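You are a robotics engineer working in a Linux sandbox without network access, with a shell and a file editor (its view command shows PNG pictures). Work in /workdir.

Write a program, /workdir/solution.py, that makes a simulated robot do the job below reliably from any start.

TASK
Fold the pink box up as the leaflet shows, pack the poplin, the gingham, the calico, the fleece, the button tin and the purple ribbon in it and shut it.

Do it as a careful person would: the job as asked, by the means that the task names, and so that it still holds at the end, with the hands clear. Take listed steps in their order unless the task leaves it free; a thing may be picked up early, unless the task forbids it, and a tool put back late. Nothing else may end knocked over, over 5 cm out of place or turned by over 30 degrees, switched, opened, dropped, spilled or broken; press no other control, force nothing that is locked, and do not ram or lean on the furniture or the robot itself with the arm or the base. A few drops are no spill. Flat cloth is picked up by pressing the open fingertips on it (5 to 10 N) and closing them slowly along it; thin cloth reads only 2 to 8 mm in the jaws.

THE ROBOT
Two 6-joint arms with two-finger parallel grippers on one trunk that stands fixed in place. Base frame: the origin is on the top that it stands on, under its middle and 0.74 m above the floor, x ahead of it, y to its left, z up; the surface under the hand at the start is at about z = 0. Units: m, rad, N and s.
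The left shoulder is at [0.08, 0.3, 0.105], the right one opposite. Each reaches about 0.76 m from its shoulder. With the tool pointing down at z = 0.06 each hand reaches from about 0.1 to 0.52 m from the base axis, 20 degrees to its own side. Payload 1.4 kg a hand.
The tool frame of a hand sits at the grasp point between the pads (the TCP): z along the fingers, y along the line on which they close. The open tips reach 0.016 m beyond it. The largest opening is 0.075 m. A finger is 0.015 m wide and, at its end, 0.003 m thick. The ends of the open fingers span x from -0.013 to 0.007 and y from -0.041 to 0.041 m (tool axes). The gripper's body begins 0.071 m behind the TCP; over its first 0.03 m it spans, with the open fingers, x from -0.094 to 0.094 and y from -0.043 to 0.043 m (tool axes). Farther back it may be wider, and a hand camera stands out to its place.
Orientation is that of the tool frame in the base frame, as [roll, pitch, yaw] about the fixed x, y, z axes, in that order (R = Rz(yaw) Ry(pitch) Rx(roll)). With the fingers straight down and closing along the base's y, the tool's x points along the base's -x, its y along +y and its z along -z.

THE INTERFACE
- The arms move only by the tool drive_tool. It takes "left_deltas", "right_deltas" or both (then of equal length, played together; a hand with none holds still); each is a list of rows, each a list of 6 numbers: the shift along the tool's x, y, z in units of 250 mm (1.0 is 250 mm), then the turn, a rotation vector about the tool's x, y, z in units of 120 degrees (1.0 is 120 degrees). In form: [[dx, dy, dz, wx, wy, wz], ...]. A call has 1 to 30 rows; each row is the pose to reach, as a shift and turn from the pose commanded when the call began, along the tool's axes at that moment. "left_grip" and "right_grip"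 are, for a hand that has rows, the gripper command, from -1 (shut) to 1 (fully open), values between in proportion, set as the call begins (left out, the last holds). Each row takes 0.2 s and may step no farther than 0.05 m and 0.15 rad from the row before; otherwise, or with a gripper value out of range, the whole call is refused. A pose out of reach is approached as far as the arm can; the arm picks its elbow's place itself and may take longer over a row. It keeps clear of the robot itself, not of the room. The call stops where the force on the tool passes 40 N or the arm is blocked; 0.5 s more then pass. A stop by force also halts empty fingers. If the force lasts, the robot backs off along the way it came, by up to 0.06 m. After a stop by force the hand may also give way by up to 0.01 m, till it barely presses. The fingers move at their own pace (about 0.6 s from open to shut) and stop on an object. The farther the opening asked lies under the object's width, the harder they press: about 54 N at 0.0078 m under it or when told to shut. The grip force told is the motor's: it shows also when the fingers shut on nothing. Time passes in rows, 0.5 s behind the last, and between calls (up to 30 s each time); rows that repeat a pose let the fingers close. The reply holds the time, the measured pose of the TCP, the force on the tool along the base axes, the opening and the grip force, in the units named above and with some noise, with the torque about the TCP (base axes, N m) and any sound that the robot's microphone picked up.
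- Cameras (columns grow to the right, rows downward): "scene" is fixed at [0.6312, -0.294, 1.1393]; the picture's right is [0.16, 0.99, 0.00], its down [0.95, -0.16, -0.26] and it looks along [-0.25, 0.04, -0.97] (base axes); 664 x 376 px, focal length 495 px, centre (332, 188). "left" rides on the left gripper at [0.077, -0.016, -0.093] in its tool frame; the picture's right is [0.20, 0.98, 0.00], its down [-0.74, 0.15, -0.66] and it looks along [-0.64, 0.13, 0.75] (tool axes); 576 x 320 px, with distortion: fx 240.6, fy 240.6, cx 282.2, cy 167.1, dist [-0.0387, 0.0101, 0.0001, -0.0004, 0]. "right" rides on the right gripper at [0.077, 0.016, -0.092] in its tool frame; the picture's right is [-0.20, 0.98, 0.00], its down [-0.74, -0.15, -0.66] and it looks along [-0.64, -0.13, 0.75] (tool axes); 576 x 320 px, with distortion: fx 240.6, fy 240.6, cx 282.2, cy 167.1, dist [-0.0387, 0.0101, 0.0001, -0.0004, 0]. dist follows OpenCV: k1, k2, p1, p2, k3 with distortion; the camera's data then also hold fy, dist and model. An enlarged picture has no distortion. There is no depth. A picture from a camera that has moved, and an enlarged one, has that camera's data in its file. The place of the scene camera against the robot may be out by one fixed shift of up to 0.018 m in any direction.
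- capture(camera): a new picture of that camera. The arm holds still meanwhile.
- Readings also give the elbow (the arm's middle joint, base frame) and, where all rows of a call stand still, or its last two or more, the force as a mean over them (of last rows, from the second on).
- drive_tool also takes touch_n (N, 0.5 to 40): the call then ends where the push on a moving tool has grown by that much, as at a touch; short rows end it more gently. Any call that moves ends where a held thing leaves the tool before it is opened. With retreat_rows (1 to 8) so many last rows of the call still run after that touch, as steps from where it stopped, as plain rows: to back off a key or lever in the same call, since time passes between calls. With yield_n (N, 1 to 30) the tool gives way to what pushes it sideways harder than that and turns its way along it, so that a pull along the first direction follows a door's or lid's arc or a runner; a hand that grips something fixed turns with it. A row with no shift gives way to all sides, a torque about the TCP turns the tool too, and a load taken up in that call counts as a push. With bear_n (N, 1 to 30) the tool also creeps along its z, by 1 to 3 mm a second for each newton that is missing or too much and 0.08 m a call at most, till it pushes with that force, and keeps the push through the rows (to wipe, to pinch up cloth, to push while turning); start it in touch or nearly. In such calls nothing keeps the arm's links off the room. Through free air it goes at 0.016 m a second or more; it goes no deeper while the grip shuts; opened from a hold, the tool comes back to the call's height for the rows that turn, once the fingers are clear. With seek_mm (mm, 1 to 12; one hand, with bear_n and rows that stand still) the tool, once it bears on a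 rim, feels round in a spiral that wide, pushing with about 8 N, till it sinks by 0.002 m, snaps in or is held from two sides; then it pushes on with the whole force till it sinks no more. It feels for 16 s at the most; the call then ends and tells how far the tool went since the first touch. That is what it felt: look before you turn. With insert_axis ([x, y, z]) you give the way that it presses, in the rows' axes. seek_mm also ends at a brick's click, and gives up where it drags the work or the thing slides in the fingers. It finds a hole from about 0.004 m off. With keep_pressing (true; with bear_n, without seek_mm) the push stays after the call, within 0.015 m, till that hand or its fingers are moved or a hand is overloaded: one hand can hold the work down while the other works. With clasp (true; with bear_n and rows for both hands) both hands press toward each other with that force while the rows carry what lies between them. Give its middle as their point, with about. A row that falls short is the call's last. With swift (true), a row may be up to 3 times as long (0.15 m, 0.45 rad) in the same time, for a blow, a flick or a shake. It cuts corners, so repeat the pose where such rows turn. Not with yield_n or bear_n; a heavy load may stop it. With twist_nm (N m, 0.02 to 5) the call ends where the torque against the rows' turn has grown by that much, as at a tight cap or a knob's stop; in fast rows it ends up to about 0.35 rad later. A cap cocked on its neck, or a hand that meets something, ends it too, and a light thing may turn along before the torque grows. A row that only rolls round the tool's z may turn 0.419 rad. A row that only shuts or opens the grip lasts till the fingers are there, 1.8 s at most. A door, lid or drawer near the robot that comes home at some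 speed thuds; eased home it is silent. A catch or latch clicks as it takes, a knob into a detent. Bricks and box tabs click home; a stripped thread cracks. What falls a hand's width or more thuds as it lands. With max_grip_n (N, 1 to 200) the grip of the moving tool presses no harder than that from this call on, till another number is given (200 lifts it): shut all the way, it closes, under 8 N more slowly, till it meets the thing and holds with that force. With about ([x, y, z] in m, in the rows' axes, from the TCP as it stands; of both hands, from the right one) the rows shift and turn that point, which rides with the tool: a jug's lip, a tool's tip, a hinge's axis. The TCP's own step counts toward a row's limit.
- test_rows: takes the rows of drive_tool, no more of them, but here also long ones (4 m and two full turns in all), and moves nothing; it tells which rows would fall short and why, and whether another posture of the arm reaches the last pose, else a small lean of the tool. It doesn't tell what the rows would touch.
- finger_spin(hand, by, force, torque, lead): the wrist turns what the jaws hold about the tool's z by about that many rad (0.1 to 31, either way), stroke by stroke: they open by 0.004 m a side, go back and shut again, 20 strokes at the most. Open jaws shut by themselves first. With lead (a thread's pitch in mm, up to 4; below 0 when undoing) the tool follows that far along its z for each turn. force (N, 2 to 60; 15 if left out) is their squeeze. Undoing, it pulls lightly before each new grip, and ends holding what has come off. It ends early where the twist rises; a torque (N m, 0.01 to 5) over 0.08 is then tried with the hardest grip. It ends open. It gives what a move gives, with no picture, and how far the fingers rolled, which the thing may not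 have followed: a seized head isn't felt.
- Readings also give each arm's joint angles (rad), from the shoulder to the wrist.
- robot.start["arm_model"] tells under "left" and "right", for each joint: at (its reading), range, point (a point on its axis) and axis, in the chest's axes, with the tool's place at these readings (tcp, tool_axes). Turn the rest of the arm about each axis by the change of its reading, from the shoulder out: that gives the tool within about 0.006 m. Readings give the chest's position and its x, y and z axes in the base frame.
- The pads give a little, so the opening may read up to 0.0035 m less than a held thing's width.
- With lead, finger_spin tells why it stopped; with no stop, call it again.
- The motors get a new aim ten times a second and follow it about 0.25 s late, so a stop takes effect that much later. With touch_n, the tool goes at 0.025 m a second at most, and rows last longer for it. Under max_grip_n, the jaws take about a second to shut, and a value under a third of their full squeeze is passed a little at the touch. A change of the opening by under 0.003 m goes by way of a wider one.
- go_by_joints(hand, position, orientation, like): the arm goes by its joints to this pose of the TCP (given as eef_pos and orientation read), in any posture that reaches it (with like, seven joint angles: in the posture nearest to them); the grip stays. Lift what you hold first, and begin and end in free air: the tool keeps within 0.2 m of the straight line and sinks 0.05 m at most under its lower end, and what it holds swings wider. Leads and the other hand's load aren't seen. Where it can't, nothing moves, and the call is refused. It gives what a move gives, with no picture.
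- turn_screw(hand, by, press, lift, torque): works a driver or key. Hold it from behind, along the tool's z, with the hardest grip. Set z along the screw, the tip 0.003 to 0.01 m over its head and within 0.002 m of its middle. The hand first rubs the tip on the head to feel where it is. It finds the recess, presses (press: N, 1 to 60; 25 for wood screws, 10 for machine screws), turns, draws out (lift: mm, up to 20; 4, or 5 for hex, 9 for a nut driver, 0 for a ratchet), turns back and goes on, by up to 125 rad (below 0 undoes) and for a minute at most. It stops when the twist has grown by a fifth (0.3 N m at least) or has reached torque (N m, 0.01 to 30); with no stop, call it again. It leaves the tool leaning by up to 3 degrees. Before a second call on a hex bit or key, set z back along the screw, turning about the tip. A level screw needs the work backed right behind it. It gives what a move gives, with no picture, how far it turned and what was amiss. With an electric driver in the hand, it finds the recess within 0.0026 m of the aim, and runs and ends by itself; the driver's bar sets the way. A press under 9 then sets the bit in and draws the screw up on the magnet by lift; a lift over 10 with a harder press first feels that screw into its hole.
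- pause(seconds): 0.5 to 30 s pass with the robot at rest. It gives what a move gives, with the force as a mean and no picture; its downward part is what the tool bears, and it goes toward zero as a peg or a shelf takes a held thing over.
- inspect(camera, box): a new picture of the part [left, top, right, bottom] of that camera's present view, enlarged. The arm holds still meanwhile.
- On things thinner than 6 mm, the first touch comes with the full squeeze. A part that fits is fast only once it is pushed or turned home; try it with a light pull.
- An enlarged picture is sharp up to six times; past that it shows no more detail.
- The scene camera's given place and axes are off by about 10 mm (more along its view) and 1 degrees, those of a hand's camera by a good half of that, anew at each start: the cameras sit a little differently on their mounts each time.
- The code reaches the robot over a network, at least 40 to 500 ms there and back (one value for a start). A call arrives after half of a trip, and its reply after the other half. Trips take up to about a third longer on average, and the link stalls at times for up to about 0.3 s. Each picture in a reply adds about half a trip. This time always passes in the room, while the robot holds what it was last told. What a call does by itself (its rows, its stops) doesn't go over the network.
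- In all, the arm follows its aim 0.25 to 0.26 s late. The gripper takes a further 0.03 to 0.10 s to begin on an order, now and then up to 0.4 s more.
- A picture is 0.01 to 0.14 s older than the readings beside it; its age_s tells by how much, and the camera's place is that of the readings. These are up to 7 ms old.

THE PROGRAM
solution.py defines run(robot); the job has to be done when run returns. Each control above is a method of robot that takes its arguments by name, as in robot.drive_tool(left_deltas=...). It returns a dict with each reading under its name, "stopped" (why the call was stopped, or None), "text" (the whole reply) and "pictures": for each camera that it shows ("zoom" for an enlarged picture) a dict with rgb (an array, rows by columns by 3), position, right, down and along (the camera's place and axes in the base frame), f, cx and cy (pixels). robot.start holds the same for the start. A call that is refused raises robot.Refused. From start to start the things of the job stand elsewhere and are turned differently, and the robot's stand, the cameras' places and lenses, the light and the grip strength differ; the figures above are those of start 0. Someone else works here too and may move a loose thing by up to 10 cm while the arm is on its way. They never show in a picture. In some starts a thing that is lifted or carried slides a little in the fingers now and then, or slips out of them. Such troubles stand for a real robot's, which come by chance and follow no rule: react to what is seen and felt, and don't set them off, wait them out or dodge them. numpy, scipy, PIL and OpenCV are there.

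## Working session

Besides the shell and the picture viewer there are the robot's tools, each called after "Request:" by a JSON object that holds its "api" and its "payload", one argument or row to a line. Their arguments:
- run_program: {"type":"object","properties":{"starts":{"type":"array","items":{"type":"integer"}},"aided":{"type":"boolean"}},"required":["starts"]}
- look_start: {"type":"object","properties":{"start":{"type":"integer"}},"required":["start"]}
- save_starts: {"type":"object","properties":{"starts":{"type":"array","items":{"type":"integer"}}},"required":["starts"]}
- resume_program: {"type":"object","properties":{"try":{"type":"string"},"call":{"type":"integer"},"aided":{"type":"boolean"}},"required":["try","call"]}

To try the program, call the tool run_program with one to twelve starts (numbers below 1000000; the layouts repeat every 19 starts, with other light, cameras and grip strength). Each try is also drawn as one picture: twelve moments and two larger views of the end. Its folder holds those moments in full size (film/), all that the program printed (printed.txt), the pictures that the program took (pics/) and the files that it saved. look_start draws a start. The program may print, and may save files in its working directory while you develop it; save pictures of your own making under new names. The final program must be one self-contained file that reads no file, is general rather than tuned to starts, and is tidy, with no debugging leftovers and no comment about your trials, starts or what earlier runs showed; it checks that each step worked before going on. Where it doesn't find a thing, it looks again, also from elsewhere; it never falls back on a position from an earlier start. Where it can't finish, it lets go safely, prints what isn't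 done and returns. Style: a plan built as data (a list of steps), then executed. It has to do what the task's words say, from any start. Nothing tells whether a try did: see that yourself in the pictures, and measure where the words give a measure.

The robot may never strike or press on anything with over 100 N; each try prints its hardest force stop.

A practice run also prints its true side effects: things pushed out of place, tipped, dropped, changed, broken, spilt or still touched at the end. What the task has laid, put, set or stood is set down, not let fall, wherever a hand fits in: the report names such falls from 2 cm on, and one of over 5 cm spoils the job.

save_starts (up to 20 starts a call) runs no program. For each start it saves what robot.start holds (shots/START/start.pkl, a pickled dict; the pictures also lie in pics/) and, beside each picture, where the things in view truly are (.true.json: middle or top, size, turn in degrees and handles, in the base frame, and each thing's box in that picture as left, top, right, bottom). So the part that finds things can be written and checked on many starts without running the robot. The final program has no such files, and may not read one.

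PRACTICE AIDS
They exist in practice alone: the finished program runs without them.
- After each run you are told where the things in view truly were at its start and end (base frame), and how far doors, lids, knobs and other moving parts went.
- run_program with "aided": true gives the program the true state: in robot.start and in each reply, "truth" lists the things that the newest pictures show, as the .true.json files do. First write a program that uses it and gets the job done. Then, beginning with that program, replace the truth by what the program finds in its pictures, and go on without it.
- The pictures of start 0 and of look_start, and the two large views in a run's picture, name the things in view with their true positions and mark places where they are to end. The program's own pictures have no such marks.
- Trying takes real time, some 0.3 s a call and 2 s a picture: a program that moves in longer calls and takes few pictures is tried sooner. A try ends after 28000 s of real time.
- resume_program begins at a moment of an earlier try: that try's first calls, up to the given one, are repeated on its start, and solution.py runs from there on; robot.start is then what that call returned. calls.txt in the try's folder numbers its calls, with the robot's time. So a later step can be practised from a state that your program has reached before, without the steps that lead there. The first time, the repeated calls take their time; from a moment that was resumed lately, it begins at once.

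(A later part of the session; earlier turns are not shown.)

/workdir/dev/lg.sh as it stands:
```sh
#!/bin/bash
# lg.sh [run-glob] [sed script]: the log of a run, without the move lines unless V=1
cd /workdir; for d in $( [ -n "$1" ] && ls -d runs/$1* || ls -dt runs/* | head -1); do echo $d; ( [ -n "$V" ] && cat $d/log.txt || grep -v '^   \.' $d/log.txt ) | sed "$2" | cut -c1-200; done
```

```bash
cd /workdir; cat dev/harness.py dev/mk.sh dev/x.py dev/l2.sh dev/off.py dev/ed.py
```

```text
import builtins, pickle, glob, os, traceback, sys
np.set_printoptions(precision=2,suppress=True,linewidth=220)
def log(*a):
    with open('log.txt','a') as f: builtins.print(*[round(float(x),2) if isinstance(x,(float,np.floating)) else x for x in a],file=f)
AB={'left side':'LS','right side':'RS','left front ear':'LFE','right front ear':'RFE','front wall':'FW','wall top':'WT','inner wall':'IW','left back ear':'LBE','right back ear':'RBE','back wall':'BW','lid':'LID','left wing':'LW','right wing':'RW','flap':'FL'}
TN={'left wing':'left lid wing','right wing':'right lid wing','flap':'lid flap'}
class Spy:
    n=0; truth={}; fresh=set(); job=None; k=0
    def __init__(s,robot): s.r=robot; s.start=robot.start; s.Refused=robot.Refused
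    def __getattr__(s,k):
        def f(**kw):
            r=getattr(s.r,k)(**kw); Spy.n+=1
            if k=='drive_tool': Spy.fresh=set()
            if r.get('truth'): Spy.truth={**Spy.truth,**{t['name']:t for t in r['truth']}}; Spy.fresh|={t['name'] for t in r['truth']}
            if r.get('stopped'): log('STOP',Spy.n,r['stopped'][:150])
            for l in r['text'].split('\n'):
                if 'out of reach' in l or 'sound' in l or 'click' in l or 'thud' in l: log('NOTE',Spy.n,l[:200])
            return r
        return f
def tang(n):
    k='pink box '+TN.get(n,n); return Spy.truth[k]['now'] if k in Spy.fresh else None
def tr():
    t=Spy.truth.get('pink box'); s='T[%.0f %.0f %s %s]'%(t['centre'][0]*1e3,t['centre'][1]*1e3,t['yaw'],t['tilt']) if t and 'pink box' in Spy.fresh else ''
    return s+''.join(' %s%.0f'%(a,tang(n)) for n,a in AB.items() if tang(n) is not None and abs(tang(n))>1.5)
def est(b,names=AB):
    return 'E[%.0f %.0f %.1f]'%(*b.T[:2,3]*1e3,yaw_of(b.T))+''.join(' %s%.0f'%(AB[n],b.angles[n]) for n in names)
v1=lambda v:'('+' '.join('%.0f'%x for x in v)+')'
def show(arm,tag='',T=None):
    B=Spy.job.box.T if Spy.job.box else np.eye(4); T=arm.goal if T is None else T
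    log('   .',Spy.n,tag,arm.side[0],'tip',v1(apply(inv(B)@arm.now,TIP)*1e3),'lag',v1(B[:3,:3].T@arm.lag(T)),'F',v1(B[:3,:3].T@arm.force),'gap %.1f'%arm.gap,tr())
def draw(box,pic,tag=''):
    im=np.ascontiguousarray(np.clip(pic.rgb,0,255).astype(np.uint8)[...,::-1]); fr=box.frames()
    for n,p in PANELS.items():
        c=in_front(pic.camera,apply(fr[n],p.outline))
        if len(c)>2: cv2.polylines(im,[np.int32(16*pic.project(c)[0])],True,(255,0,0),1,cv2.LINE_AA,4)
    return im
def pack_pic(p): return dict(rgb=np.clip(p.rgb+.5,0,255).astype(np.uint8),f=p.f,cx=p.centre[0]+.5,cy=p.centre[1]+.5,position=p.camera[:3,3],right=p.camera[:3,0],down=p.camera[:3,1],along=p.camera[:3,2])
def caller(k=2): return sys._getframe(k).f_code.co_name
_fitted=Box.fitted
def _fit(self,pictures,doubt,moved):
    b,share=_fitted(self,pictures,doubt,moved); c=caller(); log(' fit' if c!='check_box' else '  chk',Spy.n,'%.2f'%share,'d%.0f/%.1f'%(apart(b.T,self.T)[0]*1e3,apart(b.T,self.T)[1]),est(b,doubt),'|',tr())
    for i,p in enumerate(pictures): cv2.imwrite('fit_%04d_%d.jpg'%(Spy.n,i),draw(b,p))
    pickle.dump(dict(T=self.T,angles=self.angles,doubt=doubt,moved=moved,by=c,pics=[pack_pic(p) for p in pictures],truth={n:tang(n) for n in AB},things={k:Spy.truth[k] for k in Spy.fresh},out=(b.T,b.angles)),open('fit_%04d.pkl'%Spy.n,'wb'))
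    return b,share
Box.fitted=_fit
_mt=Body.move_together
def _move(self,arms,way,*a,**k):
    c=caller(); c=caller(3) if c=='move' else c
    try: _mt(self,arms,way,*a,**k)
    finally:
        if c!='travel':
            if c in globals().get('WATCH',()): self.robot.capture(camera='scene'); self.robot.capture(camera=arms[0].side)
            for arm in arms: show(arm,c)
Body.move_together=_move
_fa=fit_arm
def fit_arm(arm,pictures,T):
    f=_fa(arm,pictures,T); log(' cal',arm.side,(len(f.fun)-22)//6,np.round(f.x,1),'rms %.2f'%np.sqrt(np.mean(f.fun**2))); return f
_up=Table.update
def _update(self,pictures,box):
    pickle.dump(dict(pics=[pack_pic(p) for p in pictures],T=box.T,angles=box.angles,things=Spy.truth),open('table_%04d.pkl'%Spy.n,'wb'))
    _up(self,pictures,box); log(' edge %.3f'%self.edge); cv2.imwrite('map_%04d.png'%Spy.n,np.dstack([self.bare*255,(self.clearance>0)*255,(self.clearance>.02)*128]).astype(np.uint8).transpose(1,0,2))
Table.update=_update
_si=Thing.seen_in
def _seen(self,picture,middle,reach):
    T,l=_si(self,picture,middle,reach); t=Spy.truth.get(self.name)
    log('  see' if np.max(reach)<.03 else '   .see',Spy.n,self.name,'%.2f'%l,v1(T[:3,3]*1e3),'%.0f'%yaw_of(T),'d',v1((T[:3,3]-middle)[:2]*1e3),'| T',t and (v1(vec(*t['centre'])*1e3),t['yaw'],t['tilt']))
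    pickle.dump((self.name,pack_pic(picture),middle,reach,T,l,t),open('see_%04d_%s.pkl'%(Spy.n,self.name[:3]),'wb')); return T,l
Thing.seen_in=_seen
_fi=Failed.__init__
def _failed(self,*a): _fi(self,*a); log('FAILED',Spy.n,caller(),*a)
Failed.__init__=_failed
_ez=easiest
def easiest(arm,ways,*a):
    n=[0]
    def count():
        for w in ways: n[0]+=1; yield w
    w=_ez(arm,count(),*a); log('  way',getattr(ways,'__name__',''),arm.side,n[0],'%.2f'%ease(arm,w)); return w
def why(arm,Ts): log('# why',[(round(float(arm.slack(T)),2),int(np.argmin(np.minimum(arm.joints(T)-JOINT_LOW,JOINT_HIGH-arm.joints(T))))+1) for T in Ts])
def checkpoint(job,i,name):
    robot=job.body.robot; r=robot.pause(seconds=0.5); job.body.robot=None
    pickle.dump((i,Spy.n,Spy.truth,flatten(job)),open('state_%s_%s.pkl'%(r['clock'],r['right_eef_pos'][0]),'wb')); job.body.robot=robot
    log('==',i,name,'call',Spy.n,'t',r['clock'])
def flatten(job):
    d={k:v for k,v in job.__dict__.items() if k not in('body','left','right','box','table','before','things')}; d['things']=[(t.T,t.slot) for t in job.things]
    return d,job.left.__dict__,job.right.__dict__,job.box.__dict__,{k:v for k,v in job.body.__dict__.items() if k not in('left','right','arms','robot')},{k:v for k,v in job.table.__dict__.items() if k!='cells'}
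def restore(robot):
    fs=sorted(glob.glob('/workdir/runs/*/state_*.pkl'),key=lambda f:(abs(float(f.split('state_')[1].split('_')[0])-robot.start['clock'])+100*abs(float(f[:-4].split('_')[-1])-robot.start['right_eef_pos'][0]),-os.path.getmtime(f)))
    log('resumed',fs[0][14:],robot.start['clock']); return unflatten(fs[0],robot)
def unflatten(f,robot=None):
    i,Spy.n,Spy.truth,(d,l,r,b,bd,tb)=pickle.load(open(f,'rb'))
    def mk(c,d): o=c.__new__(c); o.__dict__.update(d); return o
    job=mk(Job,d); job.left,job.right,job.box,job.body=mk(Arm,l),mk(Arm,r),mk(Box,b),mk(Body,bd); job.table=Table(job.right.foot); job.table.__dict__.update(tb)
    job.before=job.box; job.doubt={}; job.things=things_to_pack()
    for t,(T,sl) in zip(job.things,d.get('things',())): t.T,t.slot=T,sl
    job.body.robot=robot; job.body.left,job.body.right=job.body.arms=job.left,job.right
    return job,i+1
def run(robot):
    robot=Spy(robot)
    job,first=restore(robot) if robot.start.get('clock',0)>1 else (Job(robot),0)
    Spy.job=job
    try:
        for i,step in enumerate(PLAN[:globals().get('LAST',99)+1]):
            if i>=(globals().get('FIRST') or first if first else 0):
                carry_out(job,*step[1:])
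                checkpoint(job,i,step[0])
    except Exception: log('Trace',' < '.join('%s:%s'%(f.name,f.lineno) for f in traceback.extract_tb(sys.exc_info()[2])[:0:-1]),traceback.format_exc().splitlines()[-1])
#!/bin/bash
cd /workdir; cat src/[a-y]_*.py dev/harness.py $@ > solution.py; python3 -m py_compile solution.py
ATTEMPTS=1; WATCH=('tuck_wings','shut','follow')
#!/bin/bash
V=$V /workdir/dev/lg.sh "$1" 's/ \(LS\|RS\|LFE\|RFE\|FW\|WT\|IW\|LBE\|RBE\)[0-9]*//g; s/ gap 7[45].[0-9]//' | grep -v '  way'
exec(open('/workdir/dev/load.py').read())
import os
_h=open('/workdir/dev/harness.py').read(); exec(_h[:_h.index('_fitted=Box.fitted')]); exec(_h[_h.index('def why'):_h.index('def run(')])
def log(*a): print(*a)
def state(run,call):
    f=[f for f in glob.glob(f'/workdir/runs/{run}*/state_*.pkl') if pickle.load(open(f,'rb'))[1]==call][0]; return unflatten(f)[0]
def why(arm,Ts):
    o=[]
    for T in Ts:
        q=arm.joints(T); m=np.minimum(q-JOINT_LOW,JOINT_HIGH-q); s=arm.slack(T); o.append((round(float(s),2),'post' if s<m.min()-1e-9 else 'J%d'%(m.argmin()+1),len(o)))
    return min(o)
exec(open('/workdir/dev/clash.py').read())
def sub(f,a,b):
    import glob; f=glob.glob('/workdir/src/'+f+'_*.py')[0] if len(f)==1 else f
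    s=open(f).read(); assert s.count(a)==1,(f,a,s.count(a)); open(f,'w').write(s.replace(a,b))
```

```bash
cd /workdir; cat old/q2.py; echo ------; cat old/q3.py; echo -----; cat old/p5.py
```

```text
def holder(j,l,d,f=0,x=-62,y=-65,tool=mm(-13,0,9)): B=j.box.T; R=B[:3,:3]@rot(X*l)@axes_along(-Z,Y); return j.left.pressing(tip_at(apply(B,mm(x,y,42.5))-R[:,2]*d*MM,R,tool),-Z*f)
def swing4(j,t1=147):
    b=j.body; B=j.box.T; L,Rr=j.left,j.right; a0=j.box.angles['back wall']+j.box.angles['lid']
    l=j.choose(L,(30,35,40),lambda l:[holder(j,l,0,5),holder(j,l,40)],.06); log('# hold',l,L.slack(holder(j,l,0)))
    cg=lambda a,o,fz=.6,**k: cage(j,a,o,t1,88,50,25,0,fz,**{'out':8,**k})
    way=lambda a,o:[st(j,a,o,a0,75,up=55,back=20),st(j,a,o,a0,75,back=20)]+[st(j,a,o,th,75,fn=.7*min(1,(th-a0)/60)) for th in np.linspace(a0,135,13)]+[cg(a,o)]
    end=lambda a,o:[cg(a,o,up=30),cage(j,a,o,134,78,99,33,2.8),cage(j,a,o,157,88,99,33,2.8)]
    opts=[(l,f,l2) for l2 in (0,10,15,20,25,30,35,40,45) for l in (0,10) for f in (-1,1)]
    j.os={'left':j.choose(L,opts,lambda o:end(L,o),.06),'right':j.choose(Rr,opts,lambda o:way(Rr,o)+end(Rr,o),.06)}; log('#',j.os)
    w=way(Rr,j.os['right']); b.travel(Rr,w[0],gap=75)
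    b.travel(L,holder(j,l,40),gap=50); b.move(L,[holder(j,l,0),holder(j,l,0,5)],step=12,rest=1); show(L,'hold',holder(j,l,0))
    b.move(Rr,w[1:],step=12,rest=1); rep(j,'up',[(Rr,cg(Rr,j.os['right'],0))],L)
    o=j.os['left']; out=pose(B[:3,:3]@mm(-130,0,10))
    b.move(L,[holder(j,l,0),holder(j,l,40),out@holder(j,l,40)],step=15); rep(j,'free',[(Rr,cg(Rr,j.os['right'],0))],L)
    b.move(L,L.swing_to(L.goal,cg(L,o,0,up=20,out=110))+[cg(L,o,0,up=20),cg(L,o,0)],gap=75,step=20)
    rep(j,'both',[(a,cg(a,j.os[a.side],0)) for a in b.arms],L)
def wings4(j,t0=134,t1=157):
    b=j.body; L=j.left; j.bias=bias={a.side:np.zeros(6) for a in b.arms}
    go=lambda *a,**k:cgo(j,*a,**k)
    go(147,88,50,25,0,0,.6,out=8); go(147,88,50,25,0,1,.4,out=6); go(147,86,55,25,1.8,0); go(138,80,62,28,2,0); go(135,78,75,31,2.2,0); go(t0,78,88,33,2.5,0); go(t0,78,99,33,2.8); go(145,82,99,33,2.8,0); go(t1,84,99,33,2.8)
def cgo(j,th,bw,ph,al,f,tag=1,servo=0,**k):
    b=j.body; want=[cage(j,a,j.os[a.side],th,bw,ph,al,0,**{**k,'fz':0}) for a in b.arms]
    b.move_together(b.arms,[[a.true_pose(a.joints(cage(j,a,j.os[a.side],th,bw,ph,al,f,**k))+j.bias[a.side]) for a in b.arms]],step=5,turn=2,rest=1)
    for a,T in zip(b.arms,want): j.bias[a.side]+=servo*(a.joints(T)-a.joints(a.now))
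    if tag: rep(j,(th,ph,al),zip(b.arms,want),j.left,j.right)
def push(j):
    go=lambda *a,**k:cgo(j,*a,**k); b=j.body
    go(159,84,90,28,0,0,out=12,fz=1)
    for th,fz in ((164,1.2),(168,1.3),(172,1.4),(180,1.6),(180,3)): go(th,84,90,24,0,out=14,fz=fz)
    b.robot.pause(seconds=15)
    go(180,88,90,24,0,out=16,up=50); b.robot.pause(seconds=30); rep(j,'30 s',[(j.left,None)],j.left,j.right)
PLAN[36:]=[(pack,'poplin',(58,5,3)),(pack,'gingham',(0,5,3)),(pack,'calico',(58,5,19)),(pack,'fleece',(0,5,19)),(pack,'button tin',(-58,-20,3)),(pack,'purple ribbon',(-58,32,3)),(swing4,),(wings4,),(push,)]
------
def uncage(j):
    go=lambda *a,**k:cgo(j,*a,**k); b=j.body
    go(157,88,90,30,0,0,out=12); go(157,88,90,27,0,0,out=16,up=45)
    j.park(j.left)
    b.move(j.right,[b.within_reach(j.right,j.box.T@pose(mm(110,-40,130),rot(Z*90)@DOWN))])
    s=b.picture(); adopt(j); p=b.picture(j.right); adopt(j)
    j.box=j.box.fitted([s,p],{n:3 for n,a in j.box.angles.items() if abs(a)>3},20)
def notch(j,sp,th,push=0,fz=0,up=0,G=48,lean=12):
    B=j.box.T; F=lid_at(j,th,90)['flap']; R=B[:3,:3]@rot(X*lean)@rot(Z*sp)@DOWN; s=np.sign(R[:,1]@B[:3,1])
    return j.right.pressing(tip_at(apply(F,mm(0,243.4+20.5,0))+B[:3,:3]@mm(0,push,up),R,mm(0,-s*G/2,16)),-Z*fz,mm(0,s*G/2,16))
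def tuck(j):
    b=j.body; a=j.right; t0=j.box.angles['back wall']+j.box.angles['lid']
    sp=j.choose(a,(0,180),lambda s:[notch(j,s,t0,-10,0,35),notch(j,s,170,12,3)])
    b.move(a,a.swing_to(a.goal,notch(j,sp,t0,-10,0,45))+[notch(j,sp,t0,-10)],gap=48,step=20)
    for th,p,f in ((162,-6,2),(162,5,2),(163,12,2.5),(166,13,2.5),(170,13,3)):
        b.move(a,[notch(j,sp,th,p,f)],step=5,rest=1); rep(j,(th,p),[(a,notch(j,sp,th,p))],a)
    b.move(a,[notch(j,sp,169,0),notch(j,sp,169,-3,0,35)],step=8); rep(j,'off',[(a,None)],a)
def home(j):
    b=j.body; a=j.right; B=j.box.T
    at=lambda z,f=0: a.pressing(B@tip_at(mm(0,-45,z),rot(Z*90)@DOWN),-Z*f)
    b.move(a,a.swing_to(a.goal,at(85)),gap=60)
    for z,f in ((55,2),(42,2),(42,8)): b.move(a,[at(z,f)],step=6,rest=1); rep(j,(z,f),[(a,at(z))],a)
    b.robot.pause(seconds=20); b.move(a,[at(42),at(110)],step=10); rep(j,'off',[(a,None)],a)
    for i in range(3): b.robot.pause(seconds=30); rep(j,'30 s',[(a,None)],a)
PLAN[44:]=[(uncage,),(tuck,),(home,)]
def notch(j,sp,th,g,fz=0,up=0,lean=23,u=211):
    B=j.box.T; F=lid_at(j,th,90)['lid']; R=B[:3,:3]@rot(X*lean)@rot(Z*sp)@DOWN; s=np.sign(R[:,1]@B[:3,1]); t=mm(0,s*g/2,16)
    return j.right.pressing(tip_at(apply(F,mm(0,u,0))+Z*up*MM,R,t),-Z*fz,t)
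def tuck(j):
    b=j.body; a=j.right; t0=j.box.angles['back wall']+j.box.angles['lid']
    sp=j.choose(a,(0,180),lambda s:[notch(j,s,t0,56,0,45),notch(j,s,170,34,3)])
    b.move(a,a.swing_to(a.goal,notch(j,sp,t0,56,0,45))+[notch(j,sp,t0,56)],gap=56,step=20)
    for th,g,f in ((160,56,2),(161,48,2),(162,41,2),(163,35,2),(167,35,2.2),(170,35,2.2)):
        b.move(a,[notch(j,sp,th,g,f)],gap=g,step=5,rest=1); rep(j,(th,g),[(a,notch(j,sp,th,g))],a)
    b.move(a,[notch(j,sp,169,45),notch(j,sp,169,45,0,35)],gap=45,step=8); rep(j,'off',[(a,None)],a)
def home(j):
    b=j.body; a=j.right; B=j.box.T
    at=lambda z,f=0: a.pressing(B@tip_at(mm(0,-45,z),rot(Z*90)@DOWN),-Z*f)
    b.move(a,a.swing_to(a.goal,at(85)),gap=60)
    for z,f in ((55,2),(42,2),(42,8)):
        b.move(a,[at(z,f)],step=6,rest=1); rep(j,(z,f),[(a,at(z))],a)
        if a.force[2]>12: return
    b.robot.pause(seconds=20); b.move(a,[at(42),at(110)],step=10); rep(j,'off',[(a,None)],a)
    for i in range(3): b.robot.pause(seconds=30); rep(j,'30 s',[(a,None)],a)
PLAN[44:]=[(uncage,),(tuck,),(home,)]
-----
def cage(j,arm,o,th,bw,ph,al,f=0,fz=.25,out=0,up=0,u=216):
    B=j.box.T; s=-1 if arm is j.left else 1; Fr=lid_at(j,th,bw)['lid']; c,n=np.cos(ph*DEG),np.sin(ph*DEG)
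    x,d=96.8+31.3*c+1.5*n+out,1.5+31.3*n-1.5*c; dt=75*np.sin(al*DEG)
    J=Fr[:3,:3]@vec(-s*np.cos(al*DEG),0,-np.sin(al*DEG)); D=B[:3,:3]@rot(X*o[0])@-Z; z=unit(D-J*(D@J)); R=np.c_[np.cross(J*o[1],z),J*o[1],z]
    p=apply(Fr,mm(s*(x-(dt-d)*np.tan(al*DEG)),u,dt))
    return arm.pressing(tip_at(p+Z*up*MM,R,corner(R,Fr[:3,2],-o[1]*37.5)),-B[:3,0]*s*f-Z*fz,mm(0,-o[1]*37.5,8))
def wings3(j,t0=134,t1=157):
    b=j.body; L=j.left; bias={a.side:np.zeros(6) for a in b.arms}
    def go(th,bw,ph,al,f,tag=1,servo=0,**k):
        want=[cage(j,a,j.os[a.side],th,bw,ph,al,0,0,**k) for a in b.arms]
        b.move_together(b.arms,[[a.true_pose(a.joints(cage(j,a,j.os[a.side],th,bw,ph,al,f,**k))+bias[a.side]) for a in b.arms]],step=5,turn=2,rest=1)
        for a,T in zip(b.arms,want): bias[a.side]+=servo*(a.joints(T)-a.joints(a.now))
        if tag: rep(j,(th,ph,al),zip(b.arms,want),L,j.right)
    go(147,88,50,25,0,0,.6,out=8); go(147,88,50,25,0,1,.4,out=6); go(147,86,55,25,1.8); go(138,80,62,28,2); go(135,78,75,31,2.2); go(t0,78,88,33,2.5,0); go(t0,78,99,33,2.8); go(145,84,99,33,2.8,0); go(t1,88,99,33,2.8)
    go(t1,88,90,30,0,out=12); go(163,88,90,27,0,0,out=16); b.robot.pause(seconds=10)
    go(163,88,90,27,0,out=16,up=50); b.robot.pause(seconds=30); rep(j,'30 s',[(L,None)],L,j.right)
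PLAN[50:]=[(wings3,)]
```

```bash
cd /workdir; V=1 dev/l2.sh 082 | tail -70; ls runs | tr '\n' ' '
```

```text
runs/082_start0
resumed 081_start0/state_1495.3_0.3326.pkl 1495.3
 fit 683 0.90 d1/0.4 E[310 -180 -90.4] BW36 LID-2 LW58 RW57 | T[301 -173 -90.0 0] BW35 RW51
  chk 687 0.88 d1/0.4 E[309 -180 -90.8] | T[301 -173 -90.0 0] BW35 LW52 RW51 FL90
  chk 692 0.88 d1/0.4 E[309 -180 -90.8] | T[301 -173 -90.0 0] BW35 RW51 FL90
   . 693 swing_lid l tip (-63 -53 40) lag (7 7 20) F (-2 -0 4) gap 49.6 T[301 -173 -90.0 0] RW51 FL90
   . 695 swing_lid r tip (90 -5 89) lag (-1 12 5) F (-0 1 2) T[301 -173 -90.0 0] LW51 RW51 FL90
   . 696 settle r tip (89 -7 89) lag (-2 10 4) F (-0 2 2) T[301 -173 -90.0 0] LW49 RW49 FL90
   . 697 settle r tip (89 -16 87) lag (-2 1 2) F (1 2 1) T[301 -173 -90.0 0] LW42 RW42 FL90
   . 698 settle r tip (89 -17 86) lag (-2 0 1) F (1 3 2) T[301 -173 -90.0 0] LW40 RW40 FL90
   . 699 swing_lid l tip (-192 -70 86) lag (-0 0 -1) F (3 1 -0) gap 49.6 T[297 -174 -92.0 0] LID55 LW39 RW39 FL90
   . 703 tuck_wings l tip (-90 -16 107) lag (0 0 1) F (-2 -2 -2) T[297 -175 -92.0 0] BW91 LID55 LW38 RW38 FL90
   . 706 tuck_wings l tip (-90 -17 98) lag (1 0 12) F (-1 1 6) T[297 -175 -92.0 0] BW91 LID57 LW36 RW36 FL90
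   . 709 tuck_wings l tip (-90 -17 97) lag (1 0 12) F (-2 1 5) T[296 -175 -92.0 0] BW91 LID58 LW35 RW34 FL90
   . 709 tuck_wings r tip (92 -26 84) lag (2 -10 -1) F (-0 0 0) T[296 -175 -92.0 0] BW91 LID58 LW35 RW34 FL90
   . 712 tuck_wings l tip (-87 -16 96) lag (-16 -4 3) F (-5 -1 2) T[297 -176 -92.0 0] BW91 LID58 LW34 RW33 FL90
   . 712 tuck_wings r tip (87 -27 84) lag (12 -12 -7) F (4 -0 2) T[297 -176 -92.0 0] BW91 LID58 LW34 RW33 FL90
   . 715 tuck_wings l tip (-76 6 112) lag (-8 3 1) F (-1 1 1) T[294 -173 -91.0 1] BW89 LID49 LW53 RW47 FL90
   . 715 tuck_wings r tip (80 -15 101) lag (9 -16 -9) F (0 -0 -1) T[294 -173 -91.0 1] BW89 LID49 LW53 RW47 FL90
   . 718 tuck_wings l tip (-72 14 117) lag (-11 4 -1) F (-3 0 0) T[281 -170 -86.0 0] BW85 LID46 LW52 RW60 FL90
   . 718 tuck_wings r tip (76 -8 106) lag (11 -16 -10) F (2 -0 -1) T[281 -170 -86.0 0] BW85 LID46 LW52 RW60 FL90
   . 721 tuck_wings l tip (-70 16 116) lag (-18 6 -3) F (-3 0 1) T[279 -173 -85.0 0] BW83 LID45 LW52 RW78 FL90
   . 721 tuck_wings r tip (71 -8 106) lag (14 -16 -10) F (4 1 1) T[279 -173 -85.0 0] BW83 LID45 LW52 RW78 FL90
   . 724 tuck_wings l tip (-67 15 115) lag (-23 5 -5) F (-4 2 1) T[277 -175 -84.0 0] BW83 LID46 LW52 RW92 FL90
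   . 724 tuck_wings r tip (66 -9 105) lag (16 -17 -12) F (3 -1 0) T[277 -175 -84.0 0] BW83 LID46 LW52 RW92 FL90
   . 727 tuck_wings l tip (-65 4 97) lag (-20 11 -4) F (-3 2 2) T[278 -177 -83.0 0] BW90 LID52 LW46 RW100 FL90
   . 727 tuck_wings r tip (64 -28 85) lag (14 -18 -11) F (3 -0 1) T[278 -177 -83.0 0] BW90 LID52 LW46 RW100 FL90
   . 730 tuck_wings l tip (-63 -4 89) lag (-18 13 4) F (-6 1 5) T[278 -179 -83.0 0] BW91 LID61 LW28 RW104 FL90
   . 730 tuck_wings r tip (63 -36 71) lag (13 -16 -10) F (4 -1 -0) T[278 -179 -83.0 0] BW91 LID61 LW28 RW104 FL90
   . 733 tuck_wings l tip (-62 -12 83) lag (15 12 18) F (1 2 2) T[277 -183 -81.0 2] BW91 LID69 LW16 RW92 FL89
   . 733 tuck_wings r tip (74 -40 62) lag (-3 -15 -4) F (-1 -0 0) T[277 -183 -81.0 2] BW91 LID69 LW16 RW92 FL89
   . 736 tuck_wings l tip (-181 -22 107) lag (1 2 -1) F (0 1 0) T[271 -181 -79.0 0] BW50 LID37 LW34 RW60 FL89
   . 736 tuck_wings r tip (178 -39 103) lag (-4 -15 -4) F (-0 -0 -1) T[271 -181 -79.0 0] BW50 LID37 LW34 RW60 FL89
 fit 741 0.88 d30/10.6 E[281 -187 -79.8] BW51 LID36 LW79 RW65 | T[271 -181 -79.0 0] BW50 LID37 RW60 FL89
FAILED 741 expect the lid stands at 36 degrees
Trace expect:1369 < tuck_wings:1643 < carry_out:1715 <run_path>.Failed: the lid stands at 36 degrees
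002_start0 003_start0 004_start15 005_start14 006_start15 007_start15 008_start15 009_start4 010_start4 011_start4 012_start0 013_start0 014_start4 015_start12 015_start15 015_start2 016_start15 017_start15 018_start15 019_start15 020_start15 021_start15 022_start15 023_start15 024_start15 025_start15 026_start15 027_start15 028_start15 029_start15 030_start15 031_start15 032_start15 033_start15 034_start15 035_start15 036_start15 037_start15 038_start15 039_start15 040_start15 041_start15 042_start15 043_start15 044_start15 045_start15 046_start15 047_start15 048_start15 049_start15 050_start15 051_start15 052_start15 053_start15 054_start15 055_start15 056_start15 057_start15 058_start15 059_start15 060_start15 061_start15 062_start15 063_start15 064_start15 065_start15 066_start15 067_start15 068_start15 069_start15 070_start0 071_start0 072_start0 073_start0 074_start0 075_start0 076_start0 077_start0 078_start11 078_start12 078_start17 078_start6 078_start8 078_start9 079_start0 081_start0 082_start0 
```

```bash
cd /workdir; ls runs/082_start0 runs/082_start0/pics | head -80; cat dev/sheet.py; grep -v '^ *$' runs/067_start15/log.txt | tail -40 | cut -c1-220
```

```text
runs/082_start0:
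calls.txt
film
film.png
fit_0683.pkl
fit_0683_0.jpg
fit_0683_1.jpg
fit_0687.pkl
fit_0687_0.jpg
fit_0687_1.jpg
fit_0692.pkl
fit_0692_0.jpg
fit_0692_1.jpg
fit_0741.pkl
fit_0741_0.jpg
fit_0741_1.jpg
log.txt
pics
printed.txt
solution.py

runs/082_start0/pics:
752_scene.json
752_scene.png
754_right.json
754_right.png
757_right.json
757_right.png
758_scene.json
758_scene.png
762_left.json
762_left.png
763_scene.json
763_scene.png
773_scene.json
773_scene.png
774_left.json
774_left.png
776_scene.json
776_scene.png
777_left.json
777_left.png
779_scene.json
779_scene.png
780_left.json
780_left.png
782_scene.json
782_scene.png
783_left.json
783_left.png
785_scene.json
785_scene.png
786_left.json
786_left.png
788_scene.json
788_scene.png
789_left.json
789_left.png
791_scene.json
791_scene.png
792_left.json
792_left.png
794_scene.json
794_scene.png
795_left.json
795_left.png
797_scene.json
797_scene.png
798_left.json
798_left.png
800_scene.json
800_scene.png
801_left.json
801_left.png
803_scene.json
803_scene.png
804_left.json
804_left.png
806_scene.json
806_scene.png
import sys,glob
from PIL import Image, ImageDraw
out=sys.argv[1]; cols=int(sys.argv[2]); sc=float(sys.argv[3]); fs=sys.argv[4:]
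w,h=int(664*sc),int(376*sc)
W=Image.new('RGB',(w*cols,h*((len(fs)+cols-1)//cols)))
for j,f in enumerate(fs):
    im=Image.open(f).convert('RGB'); k=min(w/im.size[0],h/im.size[1]); im=im.resize((int(im.size[0]*k),int(im.size[1]*k)),Image.LANCZOS)
    d=ImageDraw.Draw(im); t=f.split('/')[-1][:-4]; d.rectangle([0,0,6*len(t)+4,12],fill='black'); d.text((2,0),t,fill='yellow')
    W.paste(im,((j%cols)*w,(j//cols)*h))
len(sys.argv)>4 and W.save(out)
gripped r tip [-269.9 -112.3   12.8] err [-1.5  0.   0.9] [0.1 0.3 0. ] F [ 0.2 -0.   0.1] M [-0.01 -0.   -0.  ] gap 42.8 T[[0.281, -0.188, 0.002] -95.0 0] LS88 LFE90 FW89 WT82 IW97 LBE82 LW51
over r tip [-57.2 -20.   53.8] err [ 0.9  0.  -0.3] [-0.1  0.  -0.2] F [-1.1  0.8  0. ] M [0.01 0.   0.02] gap 42.8 T[[0.281, -0.188, 0.002] -95.0 0] LS88 RS88 LFE90 FW89 WT82 IW97 LBE82 BW33
down r tip [-57.8 -19.1   7.8] err [0.2 0.9 0.8] [ 0.2  0.2 -0.2] F [-0.2  0.2  1.5] M [-0.    0.01 -0.03] gap 42.8 T[[0.281, -0.188, 0.002] -95.0 0] LS88 RS88 LFE90 FW89 WT82 IW97 LBE82 BW33
  at [-59.86 -22.41  12.11] -38.0 0
== done 40 pack call 515 t 1049.6
# shift purple ribbon right (0, 0, 0)
gripped r tip [-215.1  -28.2   14.3] err [-1.3  0.5  2.3] [ 0.   0.4 -0.1] F [-0.5  0.5  0.4] M [-0.03 -0.01  0.03] gap 42.8 T[[0.281, -0.188, 0.002] -95.0 0] LS88 LFE90 FW89 WT82 IW97 LBE82 LW51
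over r tip [-58.6  31.1  54.4] err [-0.6 -0.9  0.3] [-0.1 -0.  -0.3] F [-1.6  1.4  0.5] M [ 0.02  0.01 -0.04] gap 42.8 T[[0.281, -0.188, 0.002] -95.0 0] LS88 LFE90 FW89 WT82 IW97 LBE82 BW33 LW51
down r tip [-59.2  33.4   9.3] err [-1.2  1.4  2.3] [ 0.2  0.4 -0.1] F [ 0.5 -0.1  0. ] M [-0.01 -0.05 -0.  ] gap 42.8 T[[0.281, -0.188, 0.002] -95.0 0] LS88 LFE90 FW89 WT82 IW97 LBE82 BW33 LW51
  at [-61.09  30.66  12.13] -38.0 0
== done 41 pack call 526 t 1075.7
# hold 30 0.26
# {'left': (0, -1, 0), 'right': (0, 1, 10)}
hold l tip [-61.8 -54.2  41.9] err [ 0.2 -4.  -1. ] [-0.8  0.  -0. ] F [ 0.  -0.3  4.5] M [-0.04 -0.09 -0.03] gap 50.4 T[[0.281, -0.188, 0.002] -95.0 0] LS88 LFE90 FW89 WT82 IW97 LBE82 RW50 FL89
up r tip [89.9 -3.8 88.2] err [-0.5 12.9  2.5] [ 2.4  0.7 -0.8] F [0.2 1.9 1.9] M [ 0.02  0.08 -0.06] gap 75.0 T[[0.281, -0.188, 0.002] -95.0 0] LS88 RS88 LFE90 FW89 WT82 IW97 LW49 RW49 FL89
free r tip [89.9 -4.1 88. ] err [-0.6 12.6  2.3] [ 2.4  0.7 -0.8] F [0.3 1.5 1.7] M [ 0.01  0.06 -0.06] gap 75.0 T[[0.281, -0.188, 0.002] -95.0 0] RS88 WT82 IW97 RBE90 LID50 LW48 RW48 FL89
both l tip [-89.6 -13.8  92.7] err [0.9 2.9 6.9] [ 0.7 -0.8  0.1] F [-0.1  0.1  0.6] M [-0.03  0.02  0.03] gap 75.0 T[[0.279, -0.187, 0.002] -95.0 0] LS88 RS88 LFE90 LBE90 RBE90 LID51 LW47 RW47 FL89
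both r tip [89.6 -6.4 87.6] err [-0.9 10.3  1.8] [ 1.9  0.7 -0.8] F [0.3 1.1 1.2] M [ 0.02  0.07 -0.05] gap 74.7 
== done 42 swing4 call 545 t 1118.5
(147, 50, 25) l tip [-88.9 -16.   86.2] err [-0.4  0.8  0.5] [ 0.2 -0.2 -0. ] F [-0.4 -0.1  0.1] M [-0.01  0.01 -0.  ] gap 75.0 T[[0.267, -0.187, 0.002] -97.0 0] LS88 RS88 LFE90 RFE90 WT82 IW97 RBE90 LID51 LW46 RW46 FL89
(147, 50, 25) r tip [ 88.6 -16.6  84.8] err [ 0.2  0.2 -0.9] [-0.1  0.3 -0.3] F [0.3 0.8 0.5] M [ 0.03  0.02 -0.04] gap 74.7 
(134, 99, 33) l tip [-66.7  -1.2  97.1] err [-7.1 -0.1 -5.1] [-0.4  1.4  0.3] F [-4.1 -0.7 -0.4] M [-0.04 -0.03  0.02] gap 75.0 T[[0.266, -0.186, 0.002] -98.0 0] LS88 RS88 LFE90 RFE90 WT82 BW86 LID43 LW84 RW93 FL89
(134, 99, 33) r tip [62.7 -5.2 99.9] err [ 3.1 -4.1 -2.4] [-0.9 -0.7  0.1] F [3.8 0.4 1.1] M [ 0.01 -0.06 -0.  ] gap 75.0 
(157, 99, 33) l tip [-57.9 -17.6  62.1] err [ 0.5  4.7 -1.7] [0.4 0.4 0.8] F [-2.5  0.9  0.3] M [ 0.   -0.14  0.1 ] gap 75.0 T[[0.271, -0.19, 0.004] -101.0 2] LS88 RS88 LFE90 RFE90 FW89 WT82 IW97 RBE90 BW91 LID66 LW90 RW
(157, 99, 33) r tip [ 60.4 -28.   64. ] err [ 2.1 -5.7  0.1] [-0.9 -0.9  0.4] F [ 2.9 -0.   1.8] M [-0.01 -0.14  0.02] gap 75.0 
== done 43 wings4 call 570 t 1140.5
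(164, 90, 24) l tip [-75.3 -22.2  57.2] err [4.6 0.6 1.3] [-0.  -0.8  0.4] F [ 0.1 -0.4  0.8] M [-0.   -0.07  0.02] gap 75.0 T[[0.267, -0.188, 0.002] -101.0 0] LS88 RS88 LFE90 RFE90 FW89 WT82 IW97 LBE90 RBE90 BW91 LID70 
(164, 90, 24) r tip [ 76.9 -28.2  56.6] err [-3.  -5.3  0.6] [-1.   0.9 -0.1] F [-0.3 -0.1  1. ] M [-0.03  0.12  0.02] gap 75.0 
(168, 90, 24) l tip [-76.  -23.   50.7] err [3.7 0.7 2.2] [ 0.  -0.6  0.4] F [ 0.8 -0.3  1.3] M [ 0.01 -0.01  0.01] gap 75.0 T[[0.267, -0.188, 0.002] -101.0 0] LS88 RS88 LFE90 RFE90 FW89 WT82 IW97 LBE90 RBE90 BW91 LID74 
(168, 90, 24) r tip [ 77.6 -28.9  50.2] err [-2.2 -5.2  1.7] [-1.   0.6 -0.2] F [-0.3  0.2  1.1] M [-0.03  0.06  0.02] gap 74.7 
(172, 90, 24) l tip [-75.7 -23.1  47.3] err [3.8 0.9 6.2] [ 0.3 -1.   0.3] F [-0.8 -0.   3. ] M [ 0.01 -0.09  0.01] gap 75.0 T[[0.267, -0.188, 0.002] -101.0 0] LS88 RS88 LFE90 RFE90 FW89 WT82 IW97 LBE90 RBE90 BW91 LID75 
(172, 90, 24) r tip [ 77.8 -28.3  46.5] err [-1.7 -4.3  5.5] [-0.8  0.7 -0.4] F [ 1.5 -0.3  5.9] M [0.01 0.24 0.01] gap 75.0 
(180, 90, 24) l tip [-73.2 -24.6  45.3] err [ 5.9 18.5 19. ] [ 2.3 -2.9  2.1] F [-3.6  2.6  8.4] M [-0.06 -0.31  0.14] gap 75.0 T[[0.267, -0.188, 0.001] -101.0 0] LS88 RS88 LFE90 RFE90 FW89 WT85 IW94 LBE90 RBE90 BW91 LID
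(180, 90, 24) r tip [ 77.1 -27.2  44.8] err [-2.  15.8 18.5] [ 3.5  2.  -2. ] F [ 8.6  3.  17.4] M [-0.15  0.65 -0.07] gap 74.7 
(180, 90, 24) l tip [-73.4 -25.   44.9] err [ 5.7 18.1 18.7] [ 2.2 -2.9  2.2] F [-3.9  3.3  9.8] M [-0.07 -0.38  0.09] gap 75.0 T[[0.267, -0.188, 0.001] -101.0 0] LS88 RS88 LFE90 RFE90 FW89 WT87 IW92 LBE90 RBE90 BW91 LID
(180, 90, 24) r tip [ 77.  -27.3  44.5] err [-2.1 15.7 18.2] [ 3.6  2.  -1.7] F [ 8.9  2.2 18.9] M [-0.11  0.7  -0.07] gap 74.7 
(180, 90, 24) l tip [-83.1 -28.5  70. ] err [-2.  -2.7 -6.4] [-0.4  0.9  0.2] F [-0.5 -0.3 -0.1] M [0.01 0.   0.02] gap 75.0 T[[0.259, -0.184, 0.002] -102.0 0] LS89 RS89 LFE90 RFE90 FW89 WT88 IW90 LBE90 RBE90 BW91 LID76 
(180, 90, 24) r tip [ 80.  -31.4  75.9] err [-1.  -5.7 -0.5] [-0.9 -0.1  0.5] F [-0.1 -0.3 -0.3] M [-0.03  0.02  0.05] gap 74.7 
30 s l tip [-83.  -27.9  70.6] err [-0.5  0.3 -1.7] [0.2 0.  0.2] F [-0.4 -0.  -0.6] M [0. 0. 0.] gap 75.0 T[[0.259, -0.184, 0.002] -102.0 0] LS89 RS89 LFE90 RFE90 FW89 WT88 IW90 LBE90 RBE90 BW91 LID76 LW86 RW86 FL89
== done 44 push call 615 t 1218.4
```

```bash
cd /workdir; cat src/g_folding.py; cat src/f_table.py
```

```text
# ---------------------------------------------------------------- ways to move and fold the box
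# Each planner yields the ways in which a hand could do a thing, the most wanted first.

FLOOR_SPOTS = mm((0, 50, 3), (0, -10, 3), (-50, 20, 3))
WING_SPOTS = mm((-112, 184, 3), (112, 184, 3))
LEANS = (0, 5, -5, 10, -10, 15, -15, 20, -20, 25, -25, 30, -30, 35, -35, 40, -40)


@dataclass
class Pinch:
    """Come with open jaws, shut them at work[0], do the work, dwell, come back, let go and leave."""
    approach: list
    work: list
    back: list
    retreat: list
    result: Box
    gap: float = 24
    dwell: float = 0

    def __iter__(self):
        return iter(self.approach + self.work + self.back)


@dataclass
class Strokes:
    """Poses that a hand takes one by one, each with an opening of the jaws."""
    steps: list

    def __iter__(self):
        return (T for T, _ in self.steps)


def ease(arm, way):
    return min(arm.slack(T) for T in way)


def easiest(arm, ways, enough=0.08):
    """The first way that the arm follows with ease, or else the one that suits it best."""
    best, most = None, 0.01
    for way in ways:
        slack = ease(arm, way)
        if slack > enough:
            return way
        if slack > most:
            best, most = way, slack
    if best is None:
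        raise Failed(f"the work is out of the {arm.side} arm's reach")
    return best


def set_by(angle):
    """Where a crease comes to rest after it has been bent to an angle."""
    return 0.7 * (angle - 24)


def moved_along(box, T, *shift):
    return pose(box.T[:3, :3] @ mm(*shift)) @ T


def on_panel(box, name, along, depth, lean, flip):
    """The hand with a panel between its pads, the tips depth mm from the crease and along mm along it."""
    panel = PANELS[name]
    R = axes_along(-panel.way, flip * panel.axis) @ rot(-Y * lean)
    return box.frames()[name] @ tip_at(panel.crease + (along * panel.axis + depth * panel.way) * MM, R)


def on_ear(box, name, height, lean, flip):
    """The hand from above with an upright ear between its pads, the tips height mm over the floor."""
    ear = PANELS[name]
    side = PANELS[ear.parent]
    R = axes_along(-side.way - ear.way * np.tan(lean * DEG), -flip * ear.way)
    return box.frames()[name] @ tip_at(vec(side.crease[0], *ear.crease[1:]) + (side.way * height + ear.way * 37) * MM, R)


def swivel(box, spot, angle):
    """The flat blank's way as a spot of it is dragged round: friction makes it turn about a point beyond its middle."""
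    lever = (spot - BALANCE) * LEVEL
    pivot = BALANCE - lever * (0.125 / norm(lever)) ** 2
    return [box.T @ turned(pivot, Z * a) for a in np.linspace(0, angle, 6)]


def slides(arm, way, spots, spins, force=8):
    """Press the open fingertips on a spot of the flat blank, and lead it along a way."""
    for spot, spin, lean in itertools.product(spots, spins, (0, 8)):
        poses = [T @ tip_at(spot, rot(Z * spin) @ DOWN @ rot(-Y * lean)) for T in way]
        poses = [between(poses[0], T, 1.2) for T in poses]      # the card trails behind the fingertips
        pulls = [0.45 * unit(B[:3, 3] - A[:3, 3]) for A, B in zip(poses, poses[1:])]
        yield ([raised(poses[0], 40), poses[0], arm.pressing(poses[0], -Z * force)]
               + [arm.pressing(T, (pull - Z) * force) for T, pull in zip(poses, pulls[:1] + pulls)]
               + [poses[-1], raised(poses[-1], 40)])


def side_lifts(arm, box, name, top=118):
    """Fork a flat side where it hangs over the table's edge, and bend it up."""
    s = PANELS[name].axis[1]
    for lean in range(10, 50, 2):
        def at(angle, depth, lift=1):
            return raised(on_panel(box.changed({name: angle}), name, -40 * s, depth, lean, s), lift)

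        yield Pinch([at(40, 28, 30), at(40, 28, 0), at(40, 3, 0)], [at(a, 15) for a in np.linspace(40, top, 9)],
                    [at(a, 15) for a in np.linspace(top, 70, 5)], [at(70, 55)],
                    box.changed({name: set_by(top)}), gap=OPEN, dwell=3)


def carries(arm, box, way):
    """Take the box by a side wall, and lead it along a way just above the table."""
    for lean, name, flip in itertools.product(LEANS, ("left side", "right side"), (1, -1)):
        held = box.changed({name: min(box.angles[name], 86)})

        def at(T, depth=16):
            return on_panel(held.at(T), name, 0, depth, lean, flip)

        yield Pinch([at(way[0], 60), at(way[0])], [at(way[0])] + [raised(at(T), 5) for T in way],
                    [at(way[-1])], [at(way[-1], 60)], box.at(way[-1]), gap=30)


def side_folds(arm, box, name, top=152):
    """Fold a raised side far over, so that it springs back upright, with its ears a little splayed."""
    start = box.angles[name]
    result = box.changed({name: 88, **{ear: -16 for ear, panel in PANELS.items() if panel.parent == name}})
    for lean in LEANS:
        def at(angle, depth=19):
            return on_panel(box.changed({name: angle}), name, 0, depth, lean, PANELS[name].axis[1])

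        yield Pinch([at(start, 55), at(start)], [arm.pressing(at(a), -Z) for a in np.linspace(start, top, 10)],
                    [at(a) for a in np.linspace(top, 92, 6)], [at(92, 55)], result, gap=30, dwell=15)


def ear_folds(arm, box, name, top=150):
    """Turn an ear far in, with its end of the box lifted off the wall that lies under it."""
    start, side = box.angles[name], PANELS[name].parent
    for lean, flip in ((0, 1), (15, -1), (10, -1), (0, -1), (10, 1), (-10, 1)):
        def at(angle, height=15):
            return on_ear(box.changed({name: angle, side: 87}), name, height, lean, flip)

        lift = box.tipped(name, -3).T @ inv(box.T)
        yield Pinch([at(start, 55), at(start)], [at(start)] + [lift @ at(a) for a in np.linspace(start, top, 13)],
                    [at(a) for a in np.linspace(top, 93, 7)[1:]], [at(93, 55)], box.changed({name: 89}), dwell=10)


def front_wall_bends(arm, box, top=62):
    """Tip the box over its flat front wall, which then stands off the table."""
    def at(angle, height=12):
        held = box.changed({"left front ear": 90, "left side": 88}).tipped("front wall", angle)
        return on_ear(held, "left front ear", height, 10, -1)

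    yield Pinch([at(0, 55), at(0)], [arm.pressing(at(a), -Z * min(3, a / 8)) for a in (0, 5, 25, 45, top)],
                [at(a) for a in (40, 25, 10, 0)], [at(0, 55)], box.changed({"front wall": set_by(top)}), dwell=12)


def front_wall_folds(arm, box, top=91):
    start = box.angles["front wall"]

    def at(angle, depth=27):
        return on_panel(box.changed({"front wall": angle}), "front wall", 0, depth, 10, -1)

    steep = at(max(start + 2, 29))[:3, :3]
    approach = [tip_at(apply(at(*place), TIP), steep) for place in ((start, 105), (start, 50), (start + 2, 27))]
    yield Pinch(approach, approach[-1:] + [arm.pressing(at(a), -Z * 1.5) for a in np.linspace(max(start, 40), top, 5)],
                [at(a) for a in (80, 65, 52)], [at(52, 105)], box.changed({"front wall": set_by(top)}), dwell=20)


def wall_top_folds(arm, box, top=84):
    wall, start = box.angles["front wall"], box.angles["wall top"]

    def at(wall, angle, depth=2):
        return on_panel(box.changed({"front wall": wall, "wall top": angle}), "wall top", 0, depth, 10, -1)

    work = [arm.pressing(at(62, a), -Z * 3) for a in np.linspace(start, top, 4)[1:]]
    yield Pinch([at(wall, start, 60), at(wall, start)], [at(wall, start)] + work, [at(wall, top / 2)],
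                [at(wall, top / 2, 60)], box.changed({"wall top": set_by(top)}), dwell=1)


def rolls(arm, box):
    """With the jaws astride the front wall, one finger pushes its end down into the tray and draws it home."""
    def hand(angle):
        return on_panel(box.changed({"front wall": angle}), "front wall", 0, 0, 5, -1)[:3, :3]

    def push(wall, top, inner, slant, force, place, finger):
        frame = box.changed({"front wall": wall, "wall top": top, "inner wall": inner}).frames()["inner wall"]
        return arm.pressing(tip_at(apply(frame, place), hand(slant), finger), -Z * force, finger)

    def draw(y, z, gap, force):
        return arm.pressing(tip_at(apply(box.T, mm(0, y, z)), hand(90), mm(0, -gap / 2, 16)), -Z * force), gap

    wall, top = box.angles["front wall"], box.angles["wall top"]
    end, face = mm(0, -154, 0), mm(0, -144, 0)
    back, heel, tip = mm(0, -31, 6), mm(0, -28, 16), mm(0, -25, 16)
    first = push(wall, top, 0, 130, 1, end, back)
    over = [push(*row) for row in (
        (wall - 2, 56, 3, 130, 3.5, end, back), (58, 68, 5, 130, 4.5, end, back), (78, 66, 5, 130, 4.5, end, back),
        (92, 66, 5, 120, 4.5, face, heel), (92, 76, 8, 110, 5, face, heel),
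        (90, 90, 10, 95, 6, face, tip), (90, 90, 25, 90, 7, face, tip))]
    home = [draw(*row) for row in ((-40, 20, 40, 6), (-40, 10, 38, 6), (-40, 3, 38, 6), (-46, 3, 27, 3),
                                   (-52, 3, 20, 1), (-58, 3, 14, 1), (-63, 3, 9, 1))]
    yield Strokes([(T, 50) for T in [raised(first, 20), raised(first, -4)] + over] + home)


def wall_strokes(arm, box):
    for lean, flip in itertools.product(LEANS, (-1, 1)):
        T = moved_along(box, on_panel(box, "front wall", 0, 14, lean, flip), 0, 3.3, 0)
        yield [raised(T, 45), T, arm.pressing(raised(T, -8), -Z * 13)]


def presses(arm, point, force, jaws):
    """Come from above, and push down on a point with the fingertips, the jaws' line along a direction."""
    for lean, flip in itertools.product(LEANS, (1, -1)):
        T = tip_at(point, axes_along(-Z, flip * np.cross(jaws, Z)) @ rot(Y * lean))
        yield [raised(T, 45), arm.pressing(T, -Z * 2), arm.pressing(T, -Z * force), T, raised(T, 45)]


def back_wall_bends(arm, box, top=78):
    """Tip the tray over the flat back wall, which then stands off the table with the lid."""
    for flip in (-1, 1):
        def at(angle, depth=15):
            return on_panel(box.changed({"right side": 86}).tipped("back wall", angle), "right side", -20, depth, 15 * flip, flip)

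        yield Pinch([at(0, 55), at(0)], [arm.pressing(at(a), -Z * min(2, a / 10)) for a in np.linspace(0, top, 14)],
                    [at(a) for a in np.linspace(top, 0, 14)], [at(0, 55)],
                    box.changed({"back wall": set_by(top)}), gap=30, dwell=10)


def lid_edge_folds(arm, box, name, top, dwell):
    """Fold the flap, with the lid laid on the table for it, or a wing, where it is."""
    start, end = box.angles[name], set_by(top) + 2
    hand, lowered = (start, box.lid_angle) if name == "flap" else (max(start, 33), 0)
    for lean, flip in itertools.product(LEANS, (1, -1)):
        def at(angle, t=0, depth=19):
            return on_panel(box.changed({name: angle}).tipped("back wall", lowered * min(t, 1)), name, 0, depth, lean, flip)

        grasp = at(hand, 0, 19 - 31.5 * (1 - np.cos((hand - start) * DEG)))
        yield Pinch([at(hand, 0, 55), grasp], [grasp] + [at(hand + (top - hand) * t, 1.3 * t) for t in np.linspace(0, 1, 10)],
                    [at(top + (end - top) * min(1, 1.3 * t), 1 - t) for t in np.linspace(0, 1, 6)], [at(end, 0, 55)],
                    box.changed({name: set_by(top)}), gap=42, dwell=dwell)


# ---------------------------------------------------------------- the table

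def smoothed(mask, gaps, specks):
    """A mask without gaps and without specks narrower than so many cells."""
    return grow(~grow(~grow(mask, gaps), gaps + specks - 1), specks)


class Table:
    """Where the green mat has been seen bare, and where the table ends ahead of the robot."""

    def __init__(self, foot):
        steps = np.stack(np.meshgrid(*map(np.arange, MAP_SIZE)), -1)
        self.cells = np.dstack([MAP_CORNER + steps * MAP_CELL, np.zeros(steps.shape[:2])])
        self.foot = foot
        self.bare = norm((self.cells - foot) * LEVEL) < 0.11
        self.edge = self.clearance = None

    def update(self, pictures, box):
        under_box = np.zeros(self.bare.shape, np.uint8)
        for name, frame in box.frames().items():
            if name and frame[2, 2] > 0.99:
                corners = (apply(frame, PANELS[name].outline)[:, :2] - MAP_CORNER) / MAP_CELL
                cv2.fillPoly(under_box, [np.int32(16 * corners)], 1, shift=4)
        for picture in pictures:
            pixels, depth = picture.project(self.cells)
            steep = picture.camera[2, 3] > 0.4 * norm(self.cells - picture.camera[:3, 3])
            seen = (depth > 0.05) & steep & picture.shows(pixels) & (sample(np.float32(picture.mat), pixels) > 0.5)
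            self.bare |= smoothed(seen | grow(under_box, 3), 3, 13)
        bare = smoothed(self.bare, 7, 1)
        ahead = abs(self.cells[:, 0, 1] - self.foot[1]) < 0.25
        self.edge = self.edge or np.median((self.cells[..., 0] * bare)[ahead].max(1))
        free = bare | (self.cells[..., 0] > self.edge - 0.03)
        inside, outside = (cv2.distanceTransform(np.uint8(mask), cv2.DIST_L2, 5) for mask in (free, ~free))
        self.clearance = (inside - outside) * MAP_CELL

    def room_at(self, points):
        return sample(self.clearance, (points[..., :2] - MAP_CORNER) / MAP_CELL)

    def clearing(self, boxes, touches=()):
        """The least shift that keeps the boxes on the table and clear of other things, and the touches in reach."""
        shifts = mm(*itertools.product(range(-120, 121, 5), range(-200, 151, 5), [0]))
        crowding, trouble = np.zeros((2, len(shifts)))
        for box in boxes:
            rim = box.rim()
            crowding = np.maximum(crowding, 0.018 - self.room_at(rim[rim[:, 2] < 0.025][::2] + shifts[:, None]).min(1))
            trouble = np.maximum(trouble, (apply(box.T, BALANCE) + shifts)[:, 0] - (self.edge - 0.045))
        for point in touches:
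            near_foot = 0.23 - norm((point + shifts - self.foot) * LEVEL)
            trouble = np.max([trouble, near_foot, (point + shifts)[:, 0] - (self.edge - 0.05)], 0)
        return shifts[(norm(shifts * (3, 1, 0)) + 10 * crowding + 30 * trouble).argmin()]

    def clear_place(self, box):
        return pose(self.clearing([box])) @ box.T

    def way(self, box, goal, share=1):
        """Clear poses that lead the box to a goal, or that share of the way toward it."""
        return [box.T] + [self.clear_place(box.at(between(box.T, goal, t))) for t in np.linspace(0, share, 7)[1:]]
```

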